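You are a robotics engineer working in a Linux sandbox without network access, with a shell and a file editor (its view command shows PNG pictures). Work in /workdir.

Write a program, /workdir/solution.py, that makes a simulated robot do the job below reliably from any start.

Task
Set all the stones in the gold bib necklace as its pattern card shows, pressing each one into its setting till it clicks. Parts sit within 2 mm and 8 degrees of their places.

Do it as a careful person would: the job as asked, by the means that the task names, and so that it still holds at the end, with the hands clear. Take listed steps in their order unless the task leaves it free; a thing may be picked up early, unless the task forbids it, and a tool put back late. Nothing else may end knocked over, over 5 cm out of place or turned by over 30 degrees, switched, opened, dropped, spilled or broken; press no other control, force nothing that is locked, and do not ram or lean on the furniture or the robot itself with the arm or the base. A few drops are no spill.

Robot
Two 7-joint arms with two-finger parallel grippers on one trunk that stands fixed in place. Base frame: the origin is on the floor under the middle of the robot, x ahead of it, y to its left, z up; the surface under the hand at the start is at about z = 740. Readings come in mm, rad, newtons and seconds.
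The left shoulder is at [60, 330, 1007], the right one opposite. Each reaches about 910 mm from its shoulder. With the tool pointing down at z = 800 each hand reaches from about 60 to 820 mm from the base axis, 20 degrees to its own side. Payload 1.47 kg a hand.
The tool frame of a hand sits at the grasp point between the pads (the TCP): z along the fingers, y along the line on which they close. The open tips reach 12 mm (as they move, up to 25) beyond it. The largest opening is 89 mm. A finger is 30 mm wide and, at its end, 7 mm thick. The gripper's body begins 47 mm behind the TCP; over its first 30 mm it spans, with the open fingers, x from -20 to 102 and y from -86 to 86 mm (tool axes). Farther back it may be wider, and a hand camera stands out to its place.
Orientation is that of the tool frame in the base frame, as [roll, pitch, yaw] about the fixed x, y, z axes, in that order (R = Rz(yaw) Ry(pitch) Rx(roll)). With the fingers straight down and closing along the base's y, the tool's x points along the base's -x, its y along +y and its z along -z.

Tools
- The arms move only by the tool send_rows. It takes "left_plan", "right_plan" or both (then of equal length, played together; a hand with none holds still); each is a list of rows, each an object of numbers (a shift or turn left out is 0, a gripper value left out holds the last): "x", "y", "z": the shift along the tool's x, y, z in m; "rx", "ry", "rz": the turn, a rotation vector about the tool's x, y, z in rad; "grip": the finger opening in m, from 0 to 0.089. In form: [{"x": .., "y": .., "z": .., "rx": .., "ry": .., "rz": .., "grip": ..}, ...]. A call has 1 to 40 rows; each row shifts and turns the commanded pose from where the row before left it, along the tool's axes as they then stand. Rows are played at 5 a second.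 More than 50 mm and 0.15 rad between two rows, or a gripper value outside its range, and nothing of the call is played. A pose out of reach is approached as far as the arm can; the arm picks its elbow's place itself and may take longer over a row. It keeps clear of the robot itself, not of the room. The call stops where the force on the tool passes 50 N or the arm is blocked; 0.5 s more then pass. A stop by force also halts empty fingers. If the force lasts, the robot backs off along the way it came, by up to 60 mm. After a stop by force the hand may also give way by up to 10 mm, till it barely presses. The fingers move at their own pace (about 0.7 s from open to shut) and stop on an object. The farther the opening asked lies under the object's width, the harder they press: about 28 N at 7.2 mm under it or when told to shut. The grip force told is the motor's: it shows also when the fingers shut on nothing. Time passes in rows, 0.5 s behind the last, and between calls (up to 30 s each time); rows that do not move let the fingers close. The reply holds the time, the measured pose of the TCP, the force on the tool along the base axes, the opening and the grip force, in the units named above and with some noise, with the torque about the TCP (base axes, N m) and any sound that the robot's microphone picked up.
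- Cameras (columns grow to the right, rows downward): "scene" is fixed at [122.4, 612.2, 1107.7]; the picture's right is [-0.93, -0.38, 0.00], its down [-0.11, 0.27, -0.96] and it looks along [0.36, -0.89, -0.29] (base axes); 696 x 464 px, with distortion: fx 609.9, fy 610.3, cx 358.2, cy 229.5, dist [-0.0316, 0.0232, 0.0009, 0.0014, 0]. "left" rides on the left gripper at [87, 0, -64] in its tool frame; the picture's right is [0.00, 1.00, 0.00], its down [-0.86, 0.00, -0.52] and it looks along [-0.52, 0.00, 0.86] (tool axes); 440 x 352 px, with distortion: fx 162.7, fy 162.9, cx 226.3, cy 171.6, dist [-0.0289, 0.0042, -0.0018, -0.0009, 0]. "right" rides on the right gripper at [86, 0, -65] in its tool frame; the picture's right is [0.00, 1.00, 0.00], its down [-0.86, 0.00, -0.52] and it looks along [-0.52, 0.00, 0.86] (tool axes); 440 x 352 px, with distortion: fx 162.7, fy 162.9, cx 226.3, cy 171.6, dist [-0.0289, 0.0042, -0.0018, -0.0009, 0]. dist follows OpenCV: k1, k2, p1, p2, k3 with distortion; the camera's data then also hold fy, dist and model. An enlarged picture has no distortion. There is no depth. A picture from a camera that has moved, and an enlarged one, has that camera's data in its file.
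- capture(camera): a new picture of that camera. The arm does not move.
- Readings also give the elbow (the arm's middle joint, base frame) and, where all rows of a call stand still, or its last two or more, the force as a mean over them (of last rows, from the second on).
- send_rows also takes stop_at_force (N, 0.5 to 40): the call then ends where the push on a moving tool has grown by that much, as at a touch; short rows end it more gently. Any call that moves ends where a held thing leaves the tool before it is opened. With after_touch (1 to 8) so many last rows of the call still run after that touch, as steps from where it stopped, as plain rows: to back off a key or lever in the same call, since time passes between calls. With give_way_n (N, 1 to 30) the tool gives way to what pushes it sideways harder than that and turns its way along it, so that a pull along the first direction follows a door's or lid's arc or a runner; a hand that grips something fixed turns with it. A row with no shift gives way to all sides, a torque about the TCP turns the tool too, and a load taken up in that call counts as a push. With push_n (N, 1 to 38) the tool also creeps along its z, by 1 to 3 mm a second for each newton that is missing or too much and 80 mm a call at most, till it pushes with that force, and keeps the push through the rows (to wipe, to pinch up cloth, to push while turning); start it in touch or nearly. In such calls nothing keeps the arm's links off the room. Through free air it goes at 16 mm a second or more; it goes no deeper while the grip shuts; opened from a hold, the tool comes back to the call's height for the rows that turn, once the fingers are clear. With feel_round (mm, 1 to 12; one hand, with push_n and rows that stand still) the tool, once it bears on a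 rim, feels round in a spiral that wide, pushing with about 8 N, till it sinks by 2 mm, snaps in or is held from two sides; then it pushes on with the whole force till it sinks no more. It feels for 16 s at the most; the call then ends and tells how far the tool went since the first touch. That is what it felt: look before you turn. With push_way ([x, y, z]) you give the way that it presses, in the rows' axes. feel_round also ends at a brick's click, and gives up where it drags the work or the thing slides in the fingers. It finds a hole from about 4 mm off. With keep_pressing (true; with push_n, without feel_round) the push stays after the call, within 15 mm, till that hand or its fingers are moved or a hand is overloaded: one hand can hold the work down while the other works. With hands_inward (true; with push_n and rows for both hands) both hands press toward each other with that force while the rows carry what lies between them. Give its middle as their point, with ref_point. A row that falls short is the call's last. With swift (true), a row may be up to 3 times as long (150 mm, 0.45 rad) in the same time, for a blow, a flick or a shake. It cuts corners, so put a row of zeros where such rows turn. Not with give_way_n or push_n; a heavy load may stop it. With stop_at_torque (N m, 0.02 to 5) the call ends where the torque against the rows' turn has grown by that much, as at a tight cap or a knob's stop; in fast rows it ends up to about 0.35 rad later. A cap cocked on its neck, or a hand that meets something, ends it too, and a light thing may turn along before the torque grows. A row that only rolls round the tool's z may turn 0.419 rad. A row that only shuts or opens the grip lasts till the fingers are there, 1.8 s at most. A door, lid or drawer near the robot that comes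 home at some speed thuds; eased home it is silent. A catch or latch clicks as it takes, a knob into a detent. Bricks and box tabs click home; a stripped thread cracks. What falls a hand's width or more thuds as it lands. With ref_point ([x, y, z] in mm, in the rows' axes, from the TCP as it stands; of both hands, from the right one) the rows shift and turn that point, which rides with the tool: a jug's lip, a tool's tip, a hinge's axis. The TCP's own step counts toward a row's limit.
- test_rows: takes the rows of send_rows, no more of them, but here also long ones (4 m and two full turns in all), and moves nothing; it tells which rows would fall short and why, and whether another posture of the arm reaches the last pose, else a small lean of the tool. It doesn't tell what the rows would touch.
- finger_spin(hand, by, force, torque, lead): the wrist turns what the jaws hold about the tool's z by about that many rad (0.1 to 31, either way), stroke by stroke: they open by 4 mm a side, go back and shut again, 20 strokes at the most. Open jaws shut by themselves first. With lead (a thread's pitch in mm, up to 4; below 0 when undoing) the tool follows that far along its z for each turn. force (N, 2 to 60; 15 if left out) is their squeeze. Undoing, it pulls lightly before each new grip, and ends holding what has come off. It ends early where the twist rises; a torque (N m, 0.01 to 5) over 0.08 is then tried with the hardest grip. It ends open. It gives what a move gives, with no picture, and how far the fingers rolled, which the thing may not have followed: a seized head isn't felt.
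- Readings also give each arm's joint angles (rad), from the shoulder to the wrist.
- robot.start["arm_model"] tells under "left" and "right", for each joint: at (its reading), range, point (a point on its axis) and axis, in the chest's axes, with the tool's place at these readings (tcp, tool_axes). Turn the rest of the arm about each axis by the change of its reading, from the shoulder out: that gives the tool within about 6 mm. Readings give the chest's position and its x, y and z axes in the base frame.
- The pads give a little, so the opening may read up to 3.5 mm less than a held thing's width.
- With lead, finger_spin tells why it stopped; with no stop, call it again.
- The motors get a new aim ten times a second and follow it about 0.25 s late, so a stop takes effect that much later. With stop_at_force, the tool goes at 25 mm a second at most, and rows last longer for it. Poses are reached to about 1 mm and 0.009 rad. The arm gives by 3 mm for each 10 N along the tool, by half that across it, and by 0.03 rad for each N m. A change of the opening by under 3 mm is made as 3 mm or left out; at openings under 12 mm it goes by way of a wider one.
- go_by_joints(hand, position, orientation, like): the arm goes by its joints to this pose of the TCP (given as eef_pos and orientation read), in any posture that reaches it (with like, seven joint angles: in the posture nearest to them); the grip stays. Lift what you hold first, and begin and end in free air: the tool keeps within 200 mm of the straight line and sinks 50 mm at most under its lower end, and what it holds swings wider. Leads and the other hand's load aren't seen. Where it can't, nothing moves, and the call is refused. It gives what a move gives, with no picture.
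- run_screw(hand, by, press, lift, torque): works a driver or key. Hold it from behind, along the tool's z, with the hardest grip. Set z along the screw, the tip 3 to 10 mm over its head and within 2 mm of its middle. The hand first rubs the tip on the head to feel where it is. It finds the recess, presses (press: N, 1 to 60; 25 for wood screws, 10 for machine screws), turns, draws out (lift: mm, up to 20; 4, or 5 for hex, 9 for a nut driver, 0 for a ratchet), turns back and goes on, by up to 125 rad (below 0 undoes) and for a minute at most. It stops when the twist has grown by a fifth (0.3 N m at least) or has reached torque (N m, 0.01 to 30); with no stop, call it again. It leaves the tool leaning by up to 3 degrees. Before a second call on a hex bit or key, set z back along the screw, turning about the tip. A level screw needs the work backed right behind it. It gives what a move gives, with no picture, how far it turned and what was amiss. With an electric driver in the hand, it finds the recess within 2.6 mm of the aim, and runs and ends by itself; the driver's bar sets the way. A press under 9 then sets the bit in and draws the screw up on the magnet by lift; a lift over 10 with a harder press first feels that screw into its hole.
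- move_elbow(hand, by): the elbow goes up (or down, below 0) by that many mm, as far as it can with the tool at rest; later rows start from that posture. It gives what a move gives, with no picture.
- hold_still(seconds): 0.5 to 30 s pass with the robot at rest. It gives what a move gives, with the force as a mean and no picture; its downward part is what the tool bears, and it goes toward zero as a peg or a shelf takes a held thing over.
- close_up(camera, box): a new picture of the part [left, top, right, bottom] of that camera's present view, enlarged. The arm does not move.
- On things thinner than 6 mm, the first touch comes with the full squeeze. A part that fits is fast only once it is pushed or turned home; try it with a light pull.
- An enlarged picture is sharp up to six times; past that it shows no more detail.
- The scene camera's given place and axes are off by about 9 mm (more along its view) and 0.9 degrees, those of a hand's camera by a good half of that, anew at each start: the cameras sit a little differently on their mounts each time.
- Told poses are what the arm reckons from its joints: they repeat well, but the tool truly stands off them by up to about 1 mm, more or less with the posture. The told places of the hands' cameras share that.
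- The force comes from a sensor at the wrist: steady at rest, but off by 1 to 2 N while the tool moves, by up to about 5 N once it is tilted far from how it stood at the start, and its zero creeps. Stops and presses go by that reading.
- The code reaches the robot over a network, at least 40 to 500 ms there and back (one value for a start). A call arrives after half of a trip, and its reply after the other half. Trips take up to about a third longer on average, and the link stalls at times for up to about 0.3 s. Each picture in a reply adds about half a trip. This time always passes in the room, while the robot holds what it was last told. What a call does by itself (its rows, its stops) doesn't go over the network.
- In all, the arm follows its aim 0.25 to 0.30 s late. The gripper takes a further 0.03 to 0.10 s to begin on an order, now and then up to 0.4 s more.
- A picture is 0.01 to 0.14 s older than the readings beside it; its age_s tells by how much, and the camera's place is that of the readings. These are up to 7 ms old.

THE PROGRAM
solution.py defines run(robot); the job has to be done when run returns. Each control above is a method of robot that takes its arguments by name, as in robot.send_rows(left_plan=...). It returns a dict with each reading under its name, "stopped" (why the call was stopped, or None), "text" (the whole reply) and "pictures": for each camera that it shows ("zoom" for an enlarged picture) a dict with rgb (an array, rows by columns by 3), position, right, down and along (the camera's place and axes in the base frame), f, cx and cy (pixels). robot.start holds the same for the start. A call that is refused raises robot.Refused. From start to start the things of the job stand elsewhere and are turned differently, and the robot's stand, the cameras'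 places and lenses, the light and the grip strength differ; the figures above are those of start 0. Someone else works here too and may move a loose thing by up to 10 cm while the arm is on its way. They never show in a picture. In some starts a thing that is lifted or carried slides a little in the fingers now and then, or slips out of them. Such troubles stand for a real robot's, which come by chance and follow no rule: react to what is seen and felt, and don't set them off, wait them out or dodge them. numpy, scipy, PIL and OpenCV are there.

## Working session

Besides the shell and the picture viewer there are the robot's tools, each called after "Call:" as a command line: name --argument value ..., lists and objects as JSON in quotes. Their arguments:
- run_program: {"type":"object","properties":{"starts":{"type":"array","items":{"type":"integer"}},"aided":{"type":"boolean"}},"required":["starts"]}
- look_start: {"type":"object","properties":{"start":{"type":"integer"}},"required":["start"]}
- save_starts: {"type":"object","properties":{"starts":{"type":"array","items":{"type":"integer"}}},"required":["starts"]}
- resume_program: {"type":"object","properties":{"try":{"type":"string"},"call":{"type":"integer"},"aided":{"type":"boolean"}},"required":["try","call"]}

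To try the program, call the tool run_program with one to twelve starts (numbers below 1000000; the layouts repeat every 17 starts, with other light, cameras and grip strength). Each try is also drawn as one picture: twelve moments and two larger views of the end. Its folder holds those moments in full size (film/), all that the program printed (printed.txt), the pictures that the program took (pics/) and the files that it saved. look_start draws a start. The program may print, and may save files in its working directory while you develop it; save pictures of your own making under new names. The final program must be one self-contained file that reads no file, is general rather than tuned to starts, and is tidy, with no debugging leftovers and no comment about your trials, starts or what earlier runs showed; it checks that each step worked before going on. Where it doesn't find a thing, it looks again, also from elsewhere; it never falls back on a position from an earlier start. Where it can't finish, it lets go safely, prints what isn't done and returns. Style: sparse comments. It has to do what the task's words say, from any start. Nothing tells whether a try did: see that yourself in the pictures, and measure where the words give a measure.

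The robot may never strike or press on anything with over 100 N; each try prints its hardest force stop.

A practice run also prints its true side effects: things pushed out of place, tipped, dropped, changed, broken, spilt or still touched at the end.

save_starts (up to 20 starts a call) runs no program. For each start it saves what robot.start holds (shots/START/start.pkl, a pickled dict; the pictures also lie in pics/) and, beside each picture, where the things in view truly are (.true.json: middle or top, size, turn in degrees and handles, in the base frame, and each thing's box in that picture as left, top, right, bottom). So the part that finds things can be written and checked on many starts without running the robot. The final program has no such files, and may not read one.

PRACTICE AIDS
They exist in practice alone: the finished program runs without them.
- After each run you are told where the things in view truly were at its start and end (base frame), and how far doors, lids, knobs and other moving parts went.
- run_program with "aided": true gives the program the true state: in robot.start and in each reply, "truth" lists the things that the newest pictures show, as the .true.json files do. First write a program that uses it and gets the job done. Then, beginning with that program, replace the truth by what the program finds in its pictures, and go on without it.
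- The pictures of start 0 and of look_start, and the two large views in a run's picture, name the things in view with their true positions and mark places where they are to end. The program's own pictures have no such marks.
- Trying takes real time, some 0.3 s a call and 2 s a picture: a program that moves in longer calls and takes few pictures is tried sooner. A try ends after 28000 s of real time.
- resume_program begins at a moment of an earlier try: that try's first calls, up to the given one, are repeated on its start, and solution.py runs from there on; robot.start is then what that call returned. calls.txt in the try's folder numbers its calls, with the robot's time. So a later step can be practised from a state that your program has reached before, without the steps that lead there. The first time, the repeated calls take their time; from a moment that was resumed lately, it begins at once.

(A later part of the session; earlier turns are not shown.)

```bash
cd /workdir; cat dev/src/d_view.py dev/src/e_bib.py dev/src/f_card.py dev/src/g_stones.py
```

```text
# ---------------------------------------------------------------- the hand camera

class View:
    """A picture with its camera. `mount` is the camera's shift and turn against its told place."""

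    def __init__(self, picture, told, mount):
        self.rgb, self.told = picture.get('rgb'), told
        self.focus = np.array([picture['f'], picture.get('fy', picture['f'])])
        self.centre = np.array([picture['cx'], picture['cy']])
        self.dist = picture.get('dist')
        self.remount(mount)

    def remount(self, mount):
        self.pose = self.told @ Pose(mount[:3], rotation(mount[3:]))

    def project(self, points):
        seen = (points - self.pose.pos) @ self.pose.rot
        flat = seen[..., :2] / np.maximum(seen[..., 2:], 1.)
        if self.dist is not None:
            k1, k2, p1, p2, _ = self.dist
            x, y = flat[..., 0], flat[..., 1]
            r = np.minimum(x * x + y * y, 9.)
            gain = 1 + r * (k1 + r * k2)
            flat = np.stack([x * gain + 2 * p1 * x * y + p2 * (r + 2 * x * x),
                             y * gain + 2 * p2 * x * y + p1 * (r + 2 * y * y)], -1)
        return self.centre + self.focus * flat

    def ground(self, pixels, z):
        """Where the rays of an enlarged picture meet the height z."""
        rays = at_height((pixels - self.centre) / self.focus, 1.) @ self.pose.rot.T
        return self.pose.pos + rays * (z - self.pose.pos[2]) / np.minimum(rays[..., 2:], -1e-3)

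    def shows(self, pixels):
        return ((pixels > 2) & (pixels < np.array(self.rgb.shape[1::-1]) - 3)).all(-1)

    def mask(self, *bodies):
        """The pixels that these convex bodies cover."""
        mask = np.zeros(self.rgb.shape[:2], np.uint8)
        for corners in bodies:
            pixels = np.clip(self.project(corners), -9999, 9999).round().astype(np.int32)
            cv2.fillConvexPoly(mask, cv2.convexHull(pixels), 1)
        return mask


def sample(image, pixels):
    """Bilinear values at a line or grid of pixels."""
    grid = np.atleast_2d(pixels).astype(np.float32).reshape(len(pixels), -1, 2)
    values = cv2.remap(image, grid, None, cv2.INTER_LINEAR)
    return values.reshape(pixels.shape[:-1] + image.shape[2:])


def box(x, y, z):
    return np.array([(a, b, c) for a in x for b in y for c in z], float)


def told_pose(picture):
    axes = np.array([picture['right'], picture['down'], picture['along']], float).T
    return Pose(np.array(picture['position'], float), Rotation.from_matrix(axes).as_matrix())


class Eye:
    def __init__(self, robot, arm):
        self.robot, self.arm = robot, arm
        self.lens = robot.start['pictures']['right']
        self.on_tool = Pose(CAMERA_AT, arm.rot.T @ told_pose(self.lens).rot)
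        self.mount = np.zeros(6)
        self.offset = np.zeros(3)

    def look(self, points=None):
        """A picture, enlarged to frame the points if there are any."""
        tool = Pose(self.arm.pos, self.arm.rot)
        if points is None:
            picture = self.robot.capture(camera='right')['pictures']['right']
        else:
            pixels = View(self.lens, tool @ self.on_tool, self.mount).project(points)
            size = np.array(self.lens['rgb'].shape[1::-1])
            low, high = np.clip([pixels.min(0), pixels.max(0)], 0, size)
            half = size / 2 * np.clip(((high - low) / size).max(), 0.17, 0.9)
            middle = np.clip((low + high) / 2, half, size - half)
            frame = np.r_[middle - half, middle + half].round().astype(int).tolist()
            picture = self.robot.close_up(camera='right', box=frame)['pictures']['zoom']
        told = told_pose(picture)
        told.pos -= self.offset
        view = View(picture, told, self.mount)
        view.tool, view.reading = told @ self.on_tool.inverse(), tool.pos
        view.free = 1 - view.mask(*(view.tool(part) for part in finger_shapes(self.arm.width)))
        return view

    def register(self, views):
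        """Makes the camera's told places agree with the readings of the tool."""
        axes = np.vstack([np.c_[view.tool.rot, np.eye(3)] for view in views])
        gaps = np.concatenate([view.tool.pos - view.reading for view in views])
        own, common = np.linalg.lstsq(axes, gaps, rcond=0.02)[0].reshape(2, 3)
        self.on_tool.pos = self.on_tool.pos + own
        self.offset = self.offset + common
        for view in views:
            view.told.pos -= common


def finger_shapes(opening):
    """Bodies that hold the fingers and their links, in the tool's frame, with a little to spare."""
    inner, shapes = opening / 2 - 1, []
    for side in (1, -1):
        shapes.append(box((-16, 16), side * np.array([inner, inner + 9]), (-25, TIP + 1)))
        shapes.append(box((-16, 16), side * np.array([inner, inner + 17]), (-25, 13)))
        shapes.append(np.vstack([box((-16, 16), side * np.array([inner, inner + 20]), [-12]),
                                 box((-8, 8), side * np.array([0, 56 + opening / 3]), [-45])]))
    return shapes + [box((-25, 25), (-55, 55), (-60, -45))]


# ---------------------------------------------------------------- finding the bib

def edge_samples(corners, keep_off):
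    points, normals = [], []
    for a, b in zip(corners[:-1], corners[1:]):
        way = unit(b - a)
        steps = np.arange(keep_off, np.linalg.norm(b - a) - keep_off, 1.)
        points.append(a + steps[:, None] * way)
        normals.append(np.tile([way[1], -way[0]], (len(steps), 1)))
    return at_height(np.vstack(points), 0.), at_height(np.vstack(normals), 0.)


EDGE_POINTS, EDGE_NORMALS = (np.vstack(part) for part in zip(edge_samples(BIB_EDGE[1:-1], 2.),
                                                             edge_samples(NECK_EDGE[1:-1], 0.3)))
EDGE_GLOW = 0.28  # pixels by which a bright edge seems to stand out


def spot_bib(view, cell=3.):
    """Matches the bright bib on its dark board anywhere in a picture. Gives the match and the pose."""
    corner = view.pose.pos[:2] - 150 * cell
    grid = at_height(corner + cell * np.moveaxis(np.mgrid[:300, :300], 0, -1), PLATE_LEVEL)
    pixels = view.project(grid)
    plan = np.sqrt(sample(view.rgb, pixels)[..., 0].astype(np.float32))
    plan[sample(view.free, pixels) == 0] = plan.mean()
    plan += np.indices(plan.shape).sum(0) % 2 * 0.5
    best = (-1., None)
    for yaw in np.arange(-180, 180, 4) * DEG:
        outline = (at_height(BIB_OUTLINE, 0.) - BIB_MIDDLE) @ spin(yaw).T / cell + 45
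        shape = np.zeros((91, 91), np.uint8)
        cv2.fillPoly(shape, [(16 * outline[:, 1::-1]).round().astype(np.int32)], 1, shift=4)
        near = cv2.dilate(shape, cv2.getStructuringElement(cv2.MORPH_ELLIPSE, (13, 13)))
        match = cv2.matchTemplate(plan, shape.astype(np.float32), cv2.TM_CCOEFF_NORMED, mask=near.astype(np.float32))
        row, column = np.unravel_index(match.argmax(), match.shape)
        if match.max() > best[0]:
            best = (match.max(), Pose(grid[row + 45, column + 45] - spin(yaw) @ BIB_MIDDLE, spin(yaw)))
    return best


def find_bib_edge(view, bib, reach):
    """Pixels of the bib's edge where it faces away from the camera, with the index of their model points."""
    points, normals = bib(EDGE_POINTS), EDGE_NORMALS @ bib.rot.T
    pixels = view.project(points)
    along = unit(view.project(points + np.cross(UP, normals)) - pixels)
    outward = view.project(points + normals) - pixels
    outward -= along * (outward * along).sum(1, keepdims=True)
    limit = np.clip(reach * np.linalg.norm(outward, axis=1), 2., 25.)
    steps = np.arange(-29, 29.1, 0.25)
    lines = pixels[:, None] + steps[:, None] * unit(outward)[:, None]
    red = sample(cv2.GaussianBlur(view.rgb[..., 0].astype(np.float32), (0, 0), 0.5), lines)
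    inside, outside = red[:, :-24], red[:, 24:]
    drop = (red[:, 8:-16] - red[:, 16:-8]) / (inside + outside + 40)
    drop[np.abs(steps[12:-12]) > limit[:, None]] = 0
    rows, peak = np.arange(len(points)), drop.argmax(1)
    inside, outside = inside[rows, peak], outside[rows, peak]
    window = red[rows[:, None], peak[:, None] + np.arange(25)]
    share = np.clip((window - outside[:, None]) / np.maximum(inside - outside, 1)[:, None], 0, 1)
    found = pixels + (steps[peak] + 0.25 * (share.sum(1) - 0.5))[:, None] * unit(outward)
    good = (((points - view.pose.pos) * normals).sum(1) > 0) & (inside > 1.35 * outside + 12)
    good &= view.shows(lines[rows, peak]) & view.shows(lines[rows, peak + 24])
    good &= sample(cv2.erode(view.free, np.ones((7, 7), np.uint8)), found) > 0
    return rows[good], found[good]


def edge_misses(view, bib, index, pixels):
    points = bib(EDGE_POINTS[index])
    seen = view.project(points)
    along = unit(view.project(points + 0.1 * np.cross(UP, EDGE_NORMALS[index] @ bib.rot.T)) - seen)
    return ((pixels - seen) * along[:, ::-1] * [-1, 1]).sum(1) - EDGE_GLOW


def fit_bib(views, bib, mount, reaches, calibrate=False):
    """Fits the bib's place, and with `calibrate` the camera's mount, to the bib's edge in the views.

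    Gives both, and the number of edge points that agree in the poorest view.
    """
    def apply(values):
        for view in views:
            view.remount(mount + values[3:9] * [1, 1, 1, 0.01, 0.01, 0.01])
        return [standing(*(bib.pos + np.r_[values[:2], 0] + sway), bib.yaw + values[2] / 100)
                for sway in values[9:].reshape(-1, 3)]

    def misses(values):
        return [edge_misses(view, pose, *edge) for view, pose, edge in zip(views, apply(values), edges)]

    def cost(values):
        miss = np.concatenate(misses(values)) / (reach / 2)
        priors = np.r_[0.1, 0.1, 0.1, np.repeat([0.1, 0.5] if calibrate else [1e3, 1e3], 3),
                       np.full(3 * len(views), 3. if reach < 2 else 100.)]
        return np.r_[np.sign(miss) * np.sqrt(np.log1p(miss ** 2)) * reach / 2, priors * values]

    values = np.zeros(9 + 3 * len(views))
    for reach in reaches:
        edges = [find_bib_edge(view, pose, reach) for view, pose in zip(views, apply(values))]
        values = optimize.least_squares(cost, values, max_nfev=15).x
    agreeing = min((np.abs(miss) < 0.7).sum() for miss in misses(values))
    fitted = standing(*(bib.pos + np.r_[values[:2], 0]), bib.yaw + values[2] / 100)
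    return fitted, mount + values[3:9] * [1, 1, 1, 0.01, 0.01, 0.01], agreeing

# ---------------------------------------------------------------- reading the card

def tint(rgb, white):
    """A colour without its brightness and without the cast of the light."""
    rgb = (np.asarray(rgb, float) + 4) / white
    return rgb / rgb.max(-1, keepdims=True)


def whitening(mask):
    """The affine map that takes a round unit blob to the mask's mean and spread."""
    points = np.argwhere(mask)[:, ::-1]
    values, axes = np.linalg.eigh(np.cov(points.T))
    return np.vstack([np.c_[axes * np.sqrt(values) @ axes.T, points.mean(0)], [0, 0, 1]])


def read_card(rgb):
    """Finds the drawn bib in an upright picture.

    Gives the paper's colour, the tint at each seat and two pixels of the card's lower edge, or None.
    """
    def drawn(points):
        return np.array([120., 20.]) - np.asarray(points, float)[:, 1::-1]

    shape = np.zeros((220, 240), np.float32)
    cv2.fillPoly(shape, [drawn(BIB_OUTLINE).round().astype(np.int32)], 1)
    pierced = shape.copy()
    for (cut, *_), seat in zip(LAYOUT, SEATS):
        cv2.fillPoly(pierced, [drawn(cut.outline + seat[:2]).round().astype(np.int32)], 0)
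    red, green, blue = np.moveaxis(cv2.GaussianBlur(rgb, (0, 0), 0.8).astype(float) + 1, 2, 0)
    best, best_warp = 0.85, None
    for limit in (0.5, 0.58, 0.66, 0.74):
        yellow = (blue < limit * green) & (green > 0.78 * red) & (green < 1.08 * red)
        labels, _ = ndimage.label(ndimage.binary_fill_holes(ndimage.binary_closing(yellow, iterations=4)))
        for label in np.flatnonzero(np.bincount(labels.ravel())[1:] > 1500) + 1:
            blob = labels == label
            warp = (whitening(blob) @ np.linalg.inv(whitening(shape))).astype(np.float32)
            try:
                for model, seen, blur in ((shape, blob, 31), (pierced, yellow, 31), (pierced, yellow, 9)):
                    match, warp = cv2.findTransformECC(model, seen.astype(np.float32), warp, cv2.MOTION_HOMOGRAPHY,
                                                       (3, 40, 1e-5), None, blur)
            except cv2.error:
                continue
            ends = cv2.perspectiveTransform(drawn(BIB_EDGE)[None], warp)[0]
            if match > best and (ends > -3).all() and (ends < np.array(rgb.shape[1::-1]) + 3).all():
                best, best_warp = match, warp
    if best_warp is None:
        return None
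    flat = cv2.warpPerspective(rgb, best_warp, shape.shape[::-1], flags=cv2.INTER_LINEAR | cv2.WARP_INVERSE_MAP)
    spots = drawn(np.vstack([[-35, 0, 0], SEATS])).round().astype(int)
    paper, *colours = (np.median(flat[y - 3:y + 4, x - 3:x + 4], (0, 1)) for x, y in spots)
    if paper.min() < 90:
        return None
    foot = cv2.perspectiveTransform(drawn([(-182, 90), (-182, -90)])[None], best_warp)[0]
    return paper / paper.max(), tint(colours, paper), foot


# ---------------------------------------------------------------- seeing stones

class Edges:
    """The edges in a picture, to which a stone's facets can be fitted."""

    def __init__(self, view):
        self.view = view
        image = cv2.GaussianBlur(np.log(view.rgb.astype(np.float32) + 12), (0, 0), 0.9)
        dx, dy = (cv2.Sobel(image, cv2.CV_32F, *order) / 8 for order in ((1, 0), (0, 1)))
        size = np.sqrt((dx * dx + dy * dy).sum(2)) + 1e-6
        strength = size / (size + 0.03) * size / cv2.dilate(size, np.ones((5, 5), np.uint8)) * view.free
        self.field = np.dstack([(dy * dy - dx * dx).sum(2), -2 * (dx * dy).sum(2)]) * (strength / size ** 2)[..., None]

    def blurred(self, sigma):
        return cv2.GaussianBlur(self.field, (0, 0), sigma)

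    def scale(self, pos):
        return self.view.focus[0] / max((pos - self.view.pose.pos) @ self.view.pose.rot[:, 2], 30.)

    def wire(self, solid, pose):
        """The visible points of a solid's edges, their doubled directions in the picture and their length."""
        sight = unit(pose.inverse()(self.view.pose.pos) - solid.points)
        facing = (solid.faces * sight[:, None]).sum(2)
        seen = facing.max(1) > 0.02
        points = solid.points[seen]
        pixels = self.view.project(pose(points))
        run = (self.view.project(pose(points + 0.1 * solid.tangents[seen])) - pixels) @ [1, 1j]
        weight = np.abs(run) * np.where(facing[seen].min(1) < 0.02, 2., 1.)
        weight *= 0.3 + 0.7 * sample(self.view.free, pixels)
        way = (run / (np.abs(run) + 1e-9)) ** 2 * weight / weight.sum()
        return points, np.c_[way.real, way.imag], weight.sum()

    def score(self, solid, pose):
        points, way, _ = self.wire(solid, pose)
        return (sample(self.field, self.view.project(pose(points))) * way).sum()

    def evidence(self, solid, score, pose):
        """Unlike the score, which is a mean, this doesn't favour a pose for showing few edges."""
        return (score - 0.1) * self.wire(solid, pose)[2]

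    def slide(self, solid, poses, reach):
        """Slides each pose about on its own height. Gives them where they match best, the best first."""
        shrink = min(1., 2. / self.scale(poses[0].pos))
        field = cv2.resize(self.blurred(0.9 / shrink), None, fx=shrink, fy=shrink, interpolation=cv2.INTER_AREA)
        span = int(reach * self.scale(poses[0].pos) * shrink) + 1
        pad = span + 60
        field = np.pad(field, ((pad, pad), (pad, pad), (0, 0)))
        found = []
        for pose in poses:
            points, way, length = self.wire(solid, pose)
            cells = ((self.view.project(pose(points)) + 0.5) * shrink + pad).astype(int)[:, ::-1]
            low, high = cells.min(0), cells.max(0) + 1
            if (low < span).any() or (high + span > field.shape[:2]).any():
                continue
            shape = np.zeros((*(high - low), 2), np.float32)
            np.add.at(shape, tuple((cells - low).T), way)
            match = cv2.matchTemplate(field[low[0] - span:high[0] + span, low[1] - span:high[1] + span],
                                      shape, cv2.TM_CCORR)
            shift = (np.array(cv2.minMaxLoc(match)[3]) - span) / shrink
            middle = pose(STONE_MIDDLE)
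            moved = self.view.ground(self.view.project(middle) + shift, middle[2])
            found.append(((match.max() - 0.05) * length, Pose(pose.pos + moved - middle, pose.rot)))
        return [pose for _, pose in sorted(found, key=lambda item: -item[0])]

    def refine(self, solid, pose, free):
        """Fits the pose in x, y, r (yaw), d (distance from the camera) and a, b (tilt). Gives score and pose."""
        moves = dict(zip('xyzabr', np.diag([1, 1, 1, 0.1, 0.1, 0.1])))
        moves['d'] = np.r_[4 * unit(pose(STONE_MIDDLE) - self.view.pose.pos), 0, 0, 0]
        basis = np.array([moves[name] for name in free])
        for blur in (0.35, 0.12):
            field = self.blurred(max(0.6, blur * self.scale(pose.pos)))
            points, way, _ = self.wire(solid, pose)

            def moved(values):
                change = values @ basis
                rot = rotation(change[3:]) @ pose.rot
                return Pose(pose(STONE_MIDDLE) + change[:3] - rot @ STONE_MIDDLE, rot)

            def misfit(values):
                return -(sample(field, self.view.project(moved(values)(points))) * way).sum()

            simplex = np.vstack([np.zeros(len(free)), 1.5 * blur * np.eye(len(free))])
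            pose = moved(optimize.minimize(misfit, simplex[0], method='Nelder-Mead', options=dict(
                initial_simplex=simplex, xatol=0.1 * blur, fatol=1e-3, maxfev=400)).x)
        return self.score(solid, pose), pose

    def find(self, solid, poses, reach, free='xyr', tries=3):
        """The best fit that any of the poses leads to, with its score."""
        fits = [self.refine(solid, pose, free) for pose in self.slide(solid, poses, reach)[:tries]]
        return max(fits, key=lambda fit: self.evidence(solid, *fit), default=(0., poses[0]))

    def find_stone(self, cut, feet, reach, sure):
        """A stone is taken to stand upright if it scores over `sure`, or unless it fits clearly better otherwise."""
        best = max((self.find(cut, cut.upright(foot), reach) for foot in feet), key=lambda fit: fit[0])
        if best[0] < sure:
            bar = 1.15 * self.evidence(cut, *best)
            for poses in (poses for foot in feet for poses in [cut.upright(foot)] + cut.tumbled(foot)):
                score, pose = self.find(cut, poses, reach, 'xyrab', tries=2)
                evidence = self.evidence(cut, score, pose)
                if evidence > bar and pose.tilt > 3 * DEG and score > (0.4 if pose.tilt > 45 * DEG else 0.3):
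                    best, bar = (score, pose), evidence
        return best


def blobs(view, z):
    """Pixels of stone-sized patches that differ from what lies all round them."""
    scale = view.focus[0] / (view.pose.pos[2] - z)
    image = np.log(cv2.GaussianBlur(view.rgb.astype(np.float32), (0, 0), 2.2 * scale) + 12)
    contrasts = []
    for angle in np.arange(12) * np.pi / 6:
        shift = np.c_[np.eye(2), 18 * scale * level(angle)[:2]]
        beside = cv2.warpAffine(image, shift, image.shape[1::-1], borderMode=cv2.BORDER_REPLICATE)
        brighter = (image - beside).mean(2)
        contrasts.append(np.linalg.norm(image - beside - brighter[..., None], axis=2) + 0.8 * np.maximum(brighter, 0))
    contrast = cv2.GaussianBlur(np.sort(contrasts, 0)[1], (0, 0), 2.5 * scale) * view.free
    peaks = (contrast == ndimage.maximum_filter(contrast, int(24 * scale))) & (contrast > 0.11)
    return np.argwhere(peaks)[:, ::-1].astype(float)


def colour_of(view, cut, pose):
    inside = view.mask(pose(0.8 * cut.corners + UP)) & view.free
    pixels = view.rgb[inside > 0].astype(float)
    if not len(pixels):
        return np.ones(3)
    return np.median(pixels / (pixels.sum(1, keepdims=True) + 1), 0) * np.median(pixels.sum(1))
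```

```bash
cd /workdir; cat dev/x2.py; echo ------; cat dev/x3.py; echo -----; cat dev/logwrap.py; echo ----; cat dev/ed.py; echo ----; cat dev/fake.py
```

```text
_place = Job.place
def _awkward_place(self, index, grasp, hold):
    if not hasattr(self, 'rng'):
        self.rng = np.random.default_rng(int(self.eye.lens['rgb'].sum()))
        self.awkward = set(self.rng.choice(13, 4, replace=False).tolist())
    rng, arm = self.rng, self.arm
    if index not in self.awkward:
        return _place(self, index, grasp, hold)
    self.awkward.remove(index)
    u, v = rng.uniform(-165, 10), rng.choice([-1, 1]) * rng.uniform(*[(0, 110), (130, 165), (112, 145), (112, 135)][len(self.awkward)])
    heading, lean = grasp.aim[3:]
    tumble = rng.random() < 0.65
    if tumble:
        heading, lean = (80 if v > -20 else -70) * DEG, 48 * DEG
    else:
        heading, lean = rng.uniform(-0.5, 0.5), 0.
    aim = np.r_[self.bib([u, v, 40]), heading, lean]
    self.carry(aim)
    arm.touch(raised(aim, -40))
    arm.move(raised(arm.aim, rng.uniform(1, 12)))
    note('LAID', index, LAYOUT[index][0].name, round(u), round(v), tumble, arm.pos)
    self.let_go(arm.width + 12)
    return False
Job.place = _awkward_place
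------


def _grab(job, index, heading, lean, along, clear, roll):
    for k in range(3):
        s = job.loose[index]; w = s.span(heading + np.pi / 2)[0]
        z = s.foot[2] + (clear + (15 + along * np.sign(lean)) * np.sin(abs(lean)) if lean else 3.)
        g = Grasp(np.r_[at_height(s.foot, z) - attitude(heading, lean) @ [along, 0, TIP], heading, lean], w, w + 8, 5., roll, False)
        job.travel(g.above(), g.opening)
        if k == 1: break
        job.inspect(index, 12)
    hold = job.pick(index, g)
    if index not in job.loose: job.loose[index] = s
    if hold: job.relay(index, g, hold)
    return bool(hold)

def _see(job, index):
    job.failed = [np.zeros(5)]
    s = job.loose[index]
    job.travel(np.r_[at_height(s.foot, 830) - [20, 0, 0], 0, 0], 50)
    ok = job.inspect(index, 28)
    job.failed = []; job.shunned = []
    if not ok:
        del job.loose[index]; job.survey()
    return job.loose[index]

def _work(job):
    job.park_left(); job.find_bib(); job.read_pattern(); job.survey()
    job.room.include(job.loose.values())
    job.arm.linkage.elbow_limit = min(job.arm.linkage.elbow_limit, job.room.right + 150)
    index = 2 if job.bib.pos[1] < -200 else 4
    variants = [(-0.5, 0.9, 58), (2., 1.1, 58), (-0.5, 0.9, 62), (2., 1.1, 62)] if index == 2 else [(2., 1.1, 58), (5., 1.3, 58), (2., 1.1, 62), (5., 1.3, 62), (2., 1.1, 60)]
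    res = {}
    n = 0
    g = job.approach(index); g.final = False; job.relay(index, g, job.pick(index, g))
    for step in range(48):
        s = _see(job, index)
        axis = bearing(s.pose.rot[:, 2])
        if step and trial: res.setdefault(trial, []).append(round(s.pose.tilt / DEG))
        trial = None
        if not s.on_board:
            g = job.approach(index); h = g and job.pick(index, g)
            if h: g.final = False; job.relay(index, g, h)
        elif s.upside_down:
            line = s.holds()[0][0]; heading = wrap(line + np.pi / 2, np.pi)
            if abs(heading) > 1.2 and abs(wrap(heading + np.pi)) < 1.9 and n % 2: heading = wrap(heading + np.pi)
            along, clear, lean = trial = variants[n % len(variants)]; n += 1
            if index == 4: trial += ('tipdown' if s.pose.rot[:, 0] @ level(heading) < 0 else 'rounddown',)
            if not _grab(job, index, heading, -30 * DEG, along, clear, (lean + 30) * DEG): trial += ('MISS',)
        elif s.tumbled:
            heading = wrap(axis + np.pi)
            if abs(heading) < 1.9:
                _grab(job, index, heading, -20 * DEG, 4, 1.3, 62 * DEG)
            else:
                _grab(job, index, axis, 0., 0, 0, 0.)
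        else:
            g = job.plan(index); line = s.holds()[0][0]
            _grab(job, index, wrap(line + np.pi / 2, np.pi), -30 * DEG, 8, 1.3, 88 * DEG)
    for k in sorted(res, key=str): print(LAYOUT[index][0].name, k, res[k])
    job.todo = []
Job.work = _work
-----


import pickle as _pk, traceback as _tb, time as _tm
np.set_printoptions(suppress=True, precision=2, linewidth=250)
_NOTES = []
class _Log:
    def __init__(s, robot):
        s._r = robot; s.start = robot.start; s.Refused = robot.Refused; s.log = [('start:', {}, robot.start)]; s.tag = ''; s.clock = 0
    def __getattr__(s, name):
        def call(**kw):
            o = getattr(s._r, name)(**kw)
            s.log.append((name + ':' + s.tag, kw, o)); s.clock = o.get('clock', s.clock)
            st = o.get('stopped')
            if st and "row's line" not in st: note('STOP', name, st[:200])
            if o.get('heard'): note('HEARD', o['heard'])
            if name == 'go_by_joints': note('swivel', np.array(o['right_joint angles']) - kw['like'], np.array(o['right_eef_pos']) - kw['position'], o['right_elbow'])
            return o
        return call
def note(*a, view=None, cut=None, pose=None):
    f = lambda x: f'{x:.3f}' if isinstance(x, float) else str(x)
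    line = f'[{len(_R.log) - 1} {_R.clock:.0f}s] ' + ' '.join(f(x) for x in a)
    _NOTES.append(dict(call=len(_R.log) - 1, a=a, cut=cut and cut.name, pose=pose and (pose.pos, pose.rot), cam=view and (view.pose.pos, view.pose.rot, view.tool.pos, view.tool.rot)))
    open('notes.txt', 'a').write(line + '\n')
_run = run
def run(robot):
    global _R
    _R = r = _Log(robot)
    try:
        _run(r)
    except Exception:
        print(_tb.format_exc()[-1500:])
    finally:
        for n, kw, o in r.log:
            for p in o.get('pictures', {}).values():
                p['png'] = cv2.imencode('.png', p.pop('rgb'))[1]
        _pk.dump(r.log, open('log.pkl', 'wb')); _pk.dump(_NOTES, open('notes.pkl', 'wb'))
        E = np.array([o['right_elbow'] for _, _, o in r.log if 'right_elbow' in o])
        print('calls', len(r.log), 'clock', r.clock, 'elbow y', E[:, 1].min(), E[:, 1].max(), 'cpu', round(_tm.process_time()))
----
def sub(p,a,b,n=1):
    s=open(p).read(); assert s.count(a)==n,(p,a,s.count(a)); open(p,'w').write(s.replace(a,b))
def between(p,a,b,new):
    s=open(p).read(); i=s.index(a); j=s.index(b,i) if b else len(s); open(p,'w').write(s[:i]+new+s[j:])
A,B,C,D,E,F,G,H,I=['/workdir/dev/src/'+n for n in 'a_base.py b_model.py c_arm.py d_view.py e_bib.py f_card.py g_stones.py h_plan.py i_job.py'.split()]
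----
"""Kinematic dry run: elbow and reach for every layout."""
exec(open('dev/off.py').read())
LAY=pickle.load(open('dev/layouts.pkl','rb'))
import os; DBG=os.environ.get('D')
class Dry:
    class Refused(Exception): pass
    def __init__(s,S):
        s.start=S; s.K=Linkage(S); s.q=np.array(S['right_joint angles']); s.T=s.K.place(s.q)[0]; s.w=88; s.E=[]; s.n=0; s.t=0; s.sw=0; s.miss=0; s.J=s.q4=9; s.rel=s.lift=0
    def reply(s):
        T,_,e=s.K.place(s.q); s.n+=1; s.t+=.8
        return {'right_eef_pos':T.pos,'right_orientation':Rotation.from_matrix(T.rot).as_euler('xyz'),'right_contact_force':[0,0,0],'right_gripper_width':s.w,'right_gripper_force':20,'right_joint angles':s.q,'stopped':None}
    def send_rows(s,right_plan=(),**k):
        for r in right_plan:
            sh=np.array([r.get(a,0)*1000 for a in 'xyz']); tw=np.array([r[a] for a in('rx','ry','rz')])
            assert np.linalg.norm(sh)<50 and np.linalg.norm(tw)<(.15 if sh.any() or tw[:2].any() else .419),r
            s.T=s.T@Pose(sh,rotation(tw)); s.q=s.K.reach(s.K.reach(s.q,s.T),s.T); T,_,e=s.K.place(s.q); s.E.append(e); s.t+=.2
            s.q4=min(s.q4,s.q[3]); s.miss=max(s.miss,np.linalg.norm(T.pos-s.T.pos)); s.J=min(s.J,np.minimum(s.q-s.K.limits[0],s.K.limits[1]-s.q).min())
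        return s.reply()
    def go_by_joints(s,like,**k): s.q=np.array(like); s.sw+=1; return s.reply()
for s in map(int,sys.argv[1:] or range(17)):
    O,st,_=LAY[s]; rng=np.random.default_rng(s); t0=time.time()
    r=Dry(pickle.load(open(f'shots/{s}/start.pkl','rb'))); job=Job(r); arm=job.arm; job.bib=bib=standing(*O,763,0)
    pos=(440,-200,1050); arm.go(np.r_[pos,0.85*arm.aim[3],0],np.r_[pos,0,0],np.r_[pos,0,30*DEG])
    for heading,height in ((0,155),(0,85),(-90,85),(-90,155),(90,155),(90,85)):
        heading*=DEG; pos=bib(BIB_MIDDLE+height*UP)-45*level(heading); arm.go(np.r_[pos,arm.aim[3],0],np.r_[pos,heading,0])
    job.travel(job.over_bib(15,0,357,45*DEG)); job.travel(job.over_bib(-130,0,257,31*DEG)); e0=np.array(r.E)[:,1].min(); r.E=[]
    left=[Stone(cutof(t),standing(*t['centre'][:2],744,rng.uniform(-4,4)*DEG),0,0) for t in st]
    for i,(c,*_) in enumerate(LAYOUT): k=[a.cut for a in left].index(c); job.loose[i]=left.pop(k)
    for i in ((1,6,9) if os.environ.get('T') else ()): a=job.loose[i]; P=sum(a.cut.tumbled(a.foot),[]); a.pose=P[rng.integers(len(P))]
    job.room=Room(bib,standing(O[0]+rng.uniform(125,185),O[1]+rng.uniform(-60,100),740,rng.uniform(-8,8)*DEG)); job.room.include(job.loose.values()); arm.linkage.elbow_limit=min(-335,job.room.right+150); H=[]
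    for i in range(13):
        while True:
            g=job.plan(i); job.travel(g.above()); arm.move(g.aim); hold=tool_at(g.aim).inverse()@job.loose[i].pose
            if DBG: print('  ',i,g.aim[:3].round(),(g.aim[3:]/DEG).round(),round(g.roll/DEG),round(job.room.spare(g.aim,g.opening)),r.q.round(2),r.E[-1].round(),np.array(r.E)[:,1].min().round(),r.sw,round(r.miss),round(r.J,2))
            r.rel+=not g.final; r.lift+=g.lift>0
            if g.final: break
            job.set_down=lambda:1; job.relay(i,g,hold); a=job.loose[i]; now=tool_at(arm.aim)@hold
            if now.tilt>1: P=sum(a.cut.tumbled(a.foot),[]); a.pose=max(P,key=lambda p:np.trace(p.rot.T@now.rot))
        aim=job.seating_aim(i,hold); job.carry(aim-np.r_[15*level(aim[3]),0,0]); arm.move(aim); job.travel(job.over_bib(-130,0,120))
        job.todo.remove(i); del job.loose[i]
    E=np.array(r.E)
    print(s,O,'wall-limit',O[1]-315+128,'elbow',e0.round(),E[:,1].min().round(),E[:,1].max().round(),'z',E[:,2].min().round(),'swings',r.sw,'relays',r.rel,'lifts',r.lift,'miss',round(r.miss,1),'J',round(r.J,2),'q4',round(r.q4,2),'cpu',round(time.time()-t0))
```

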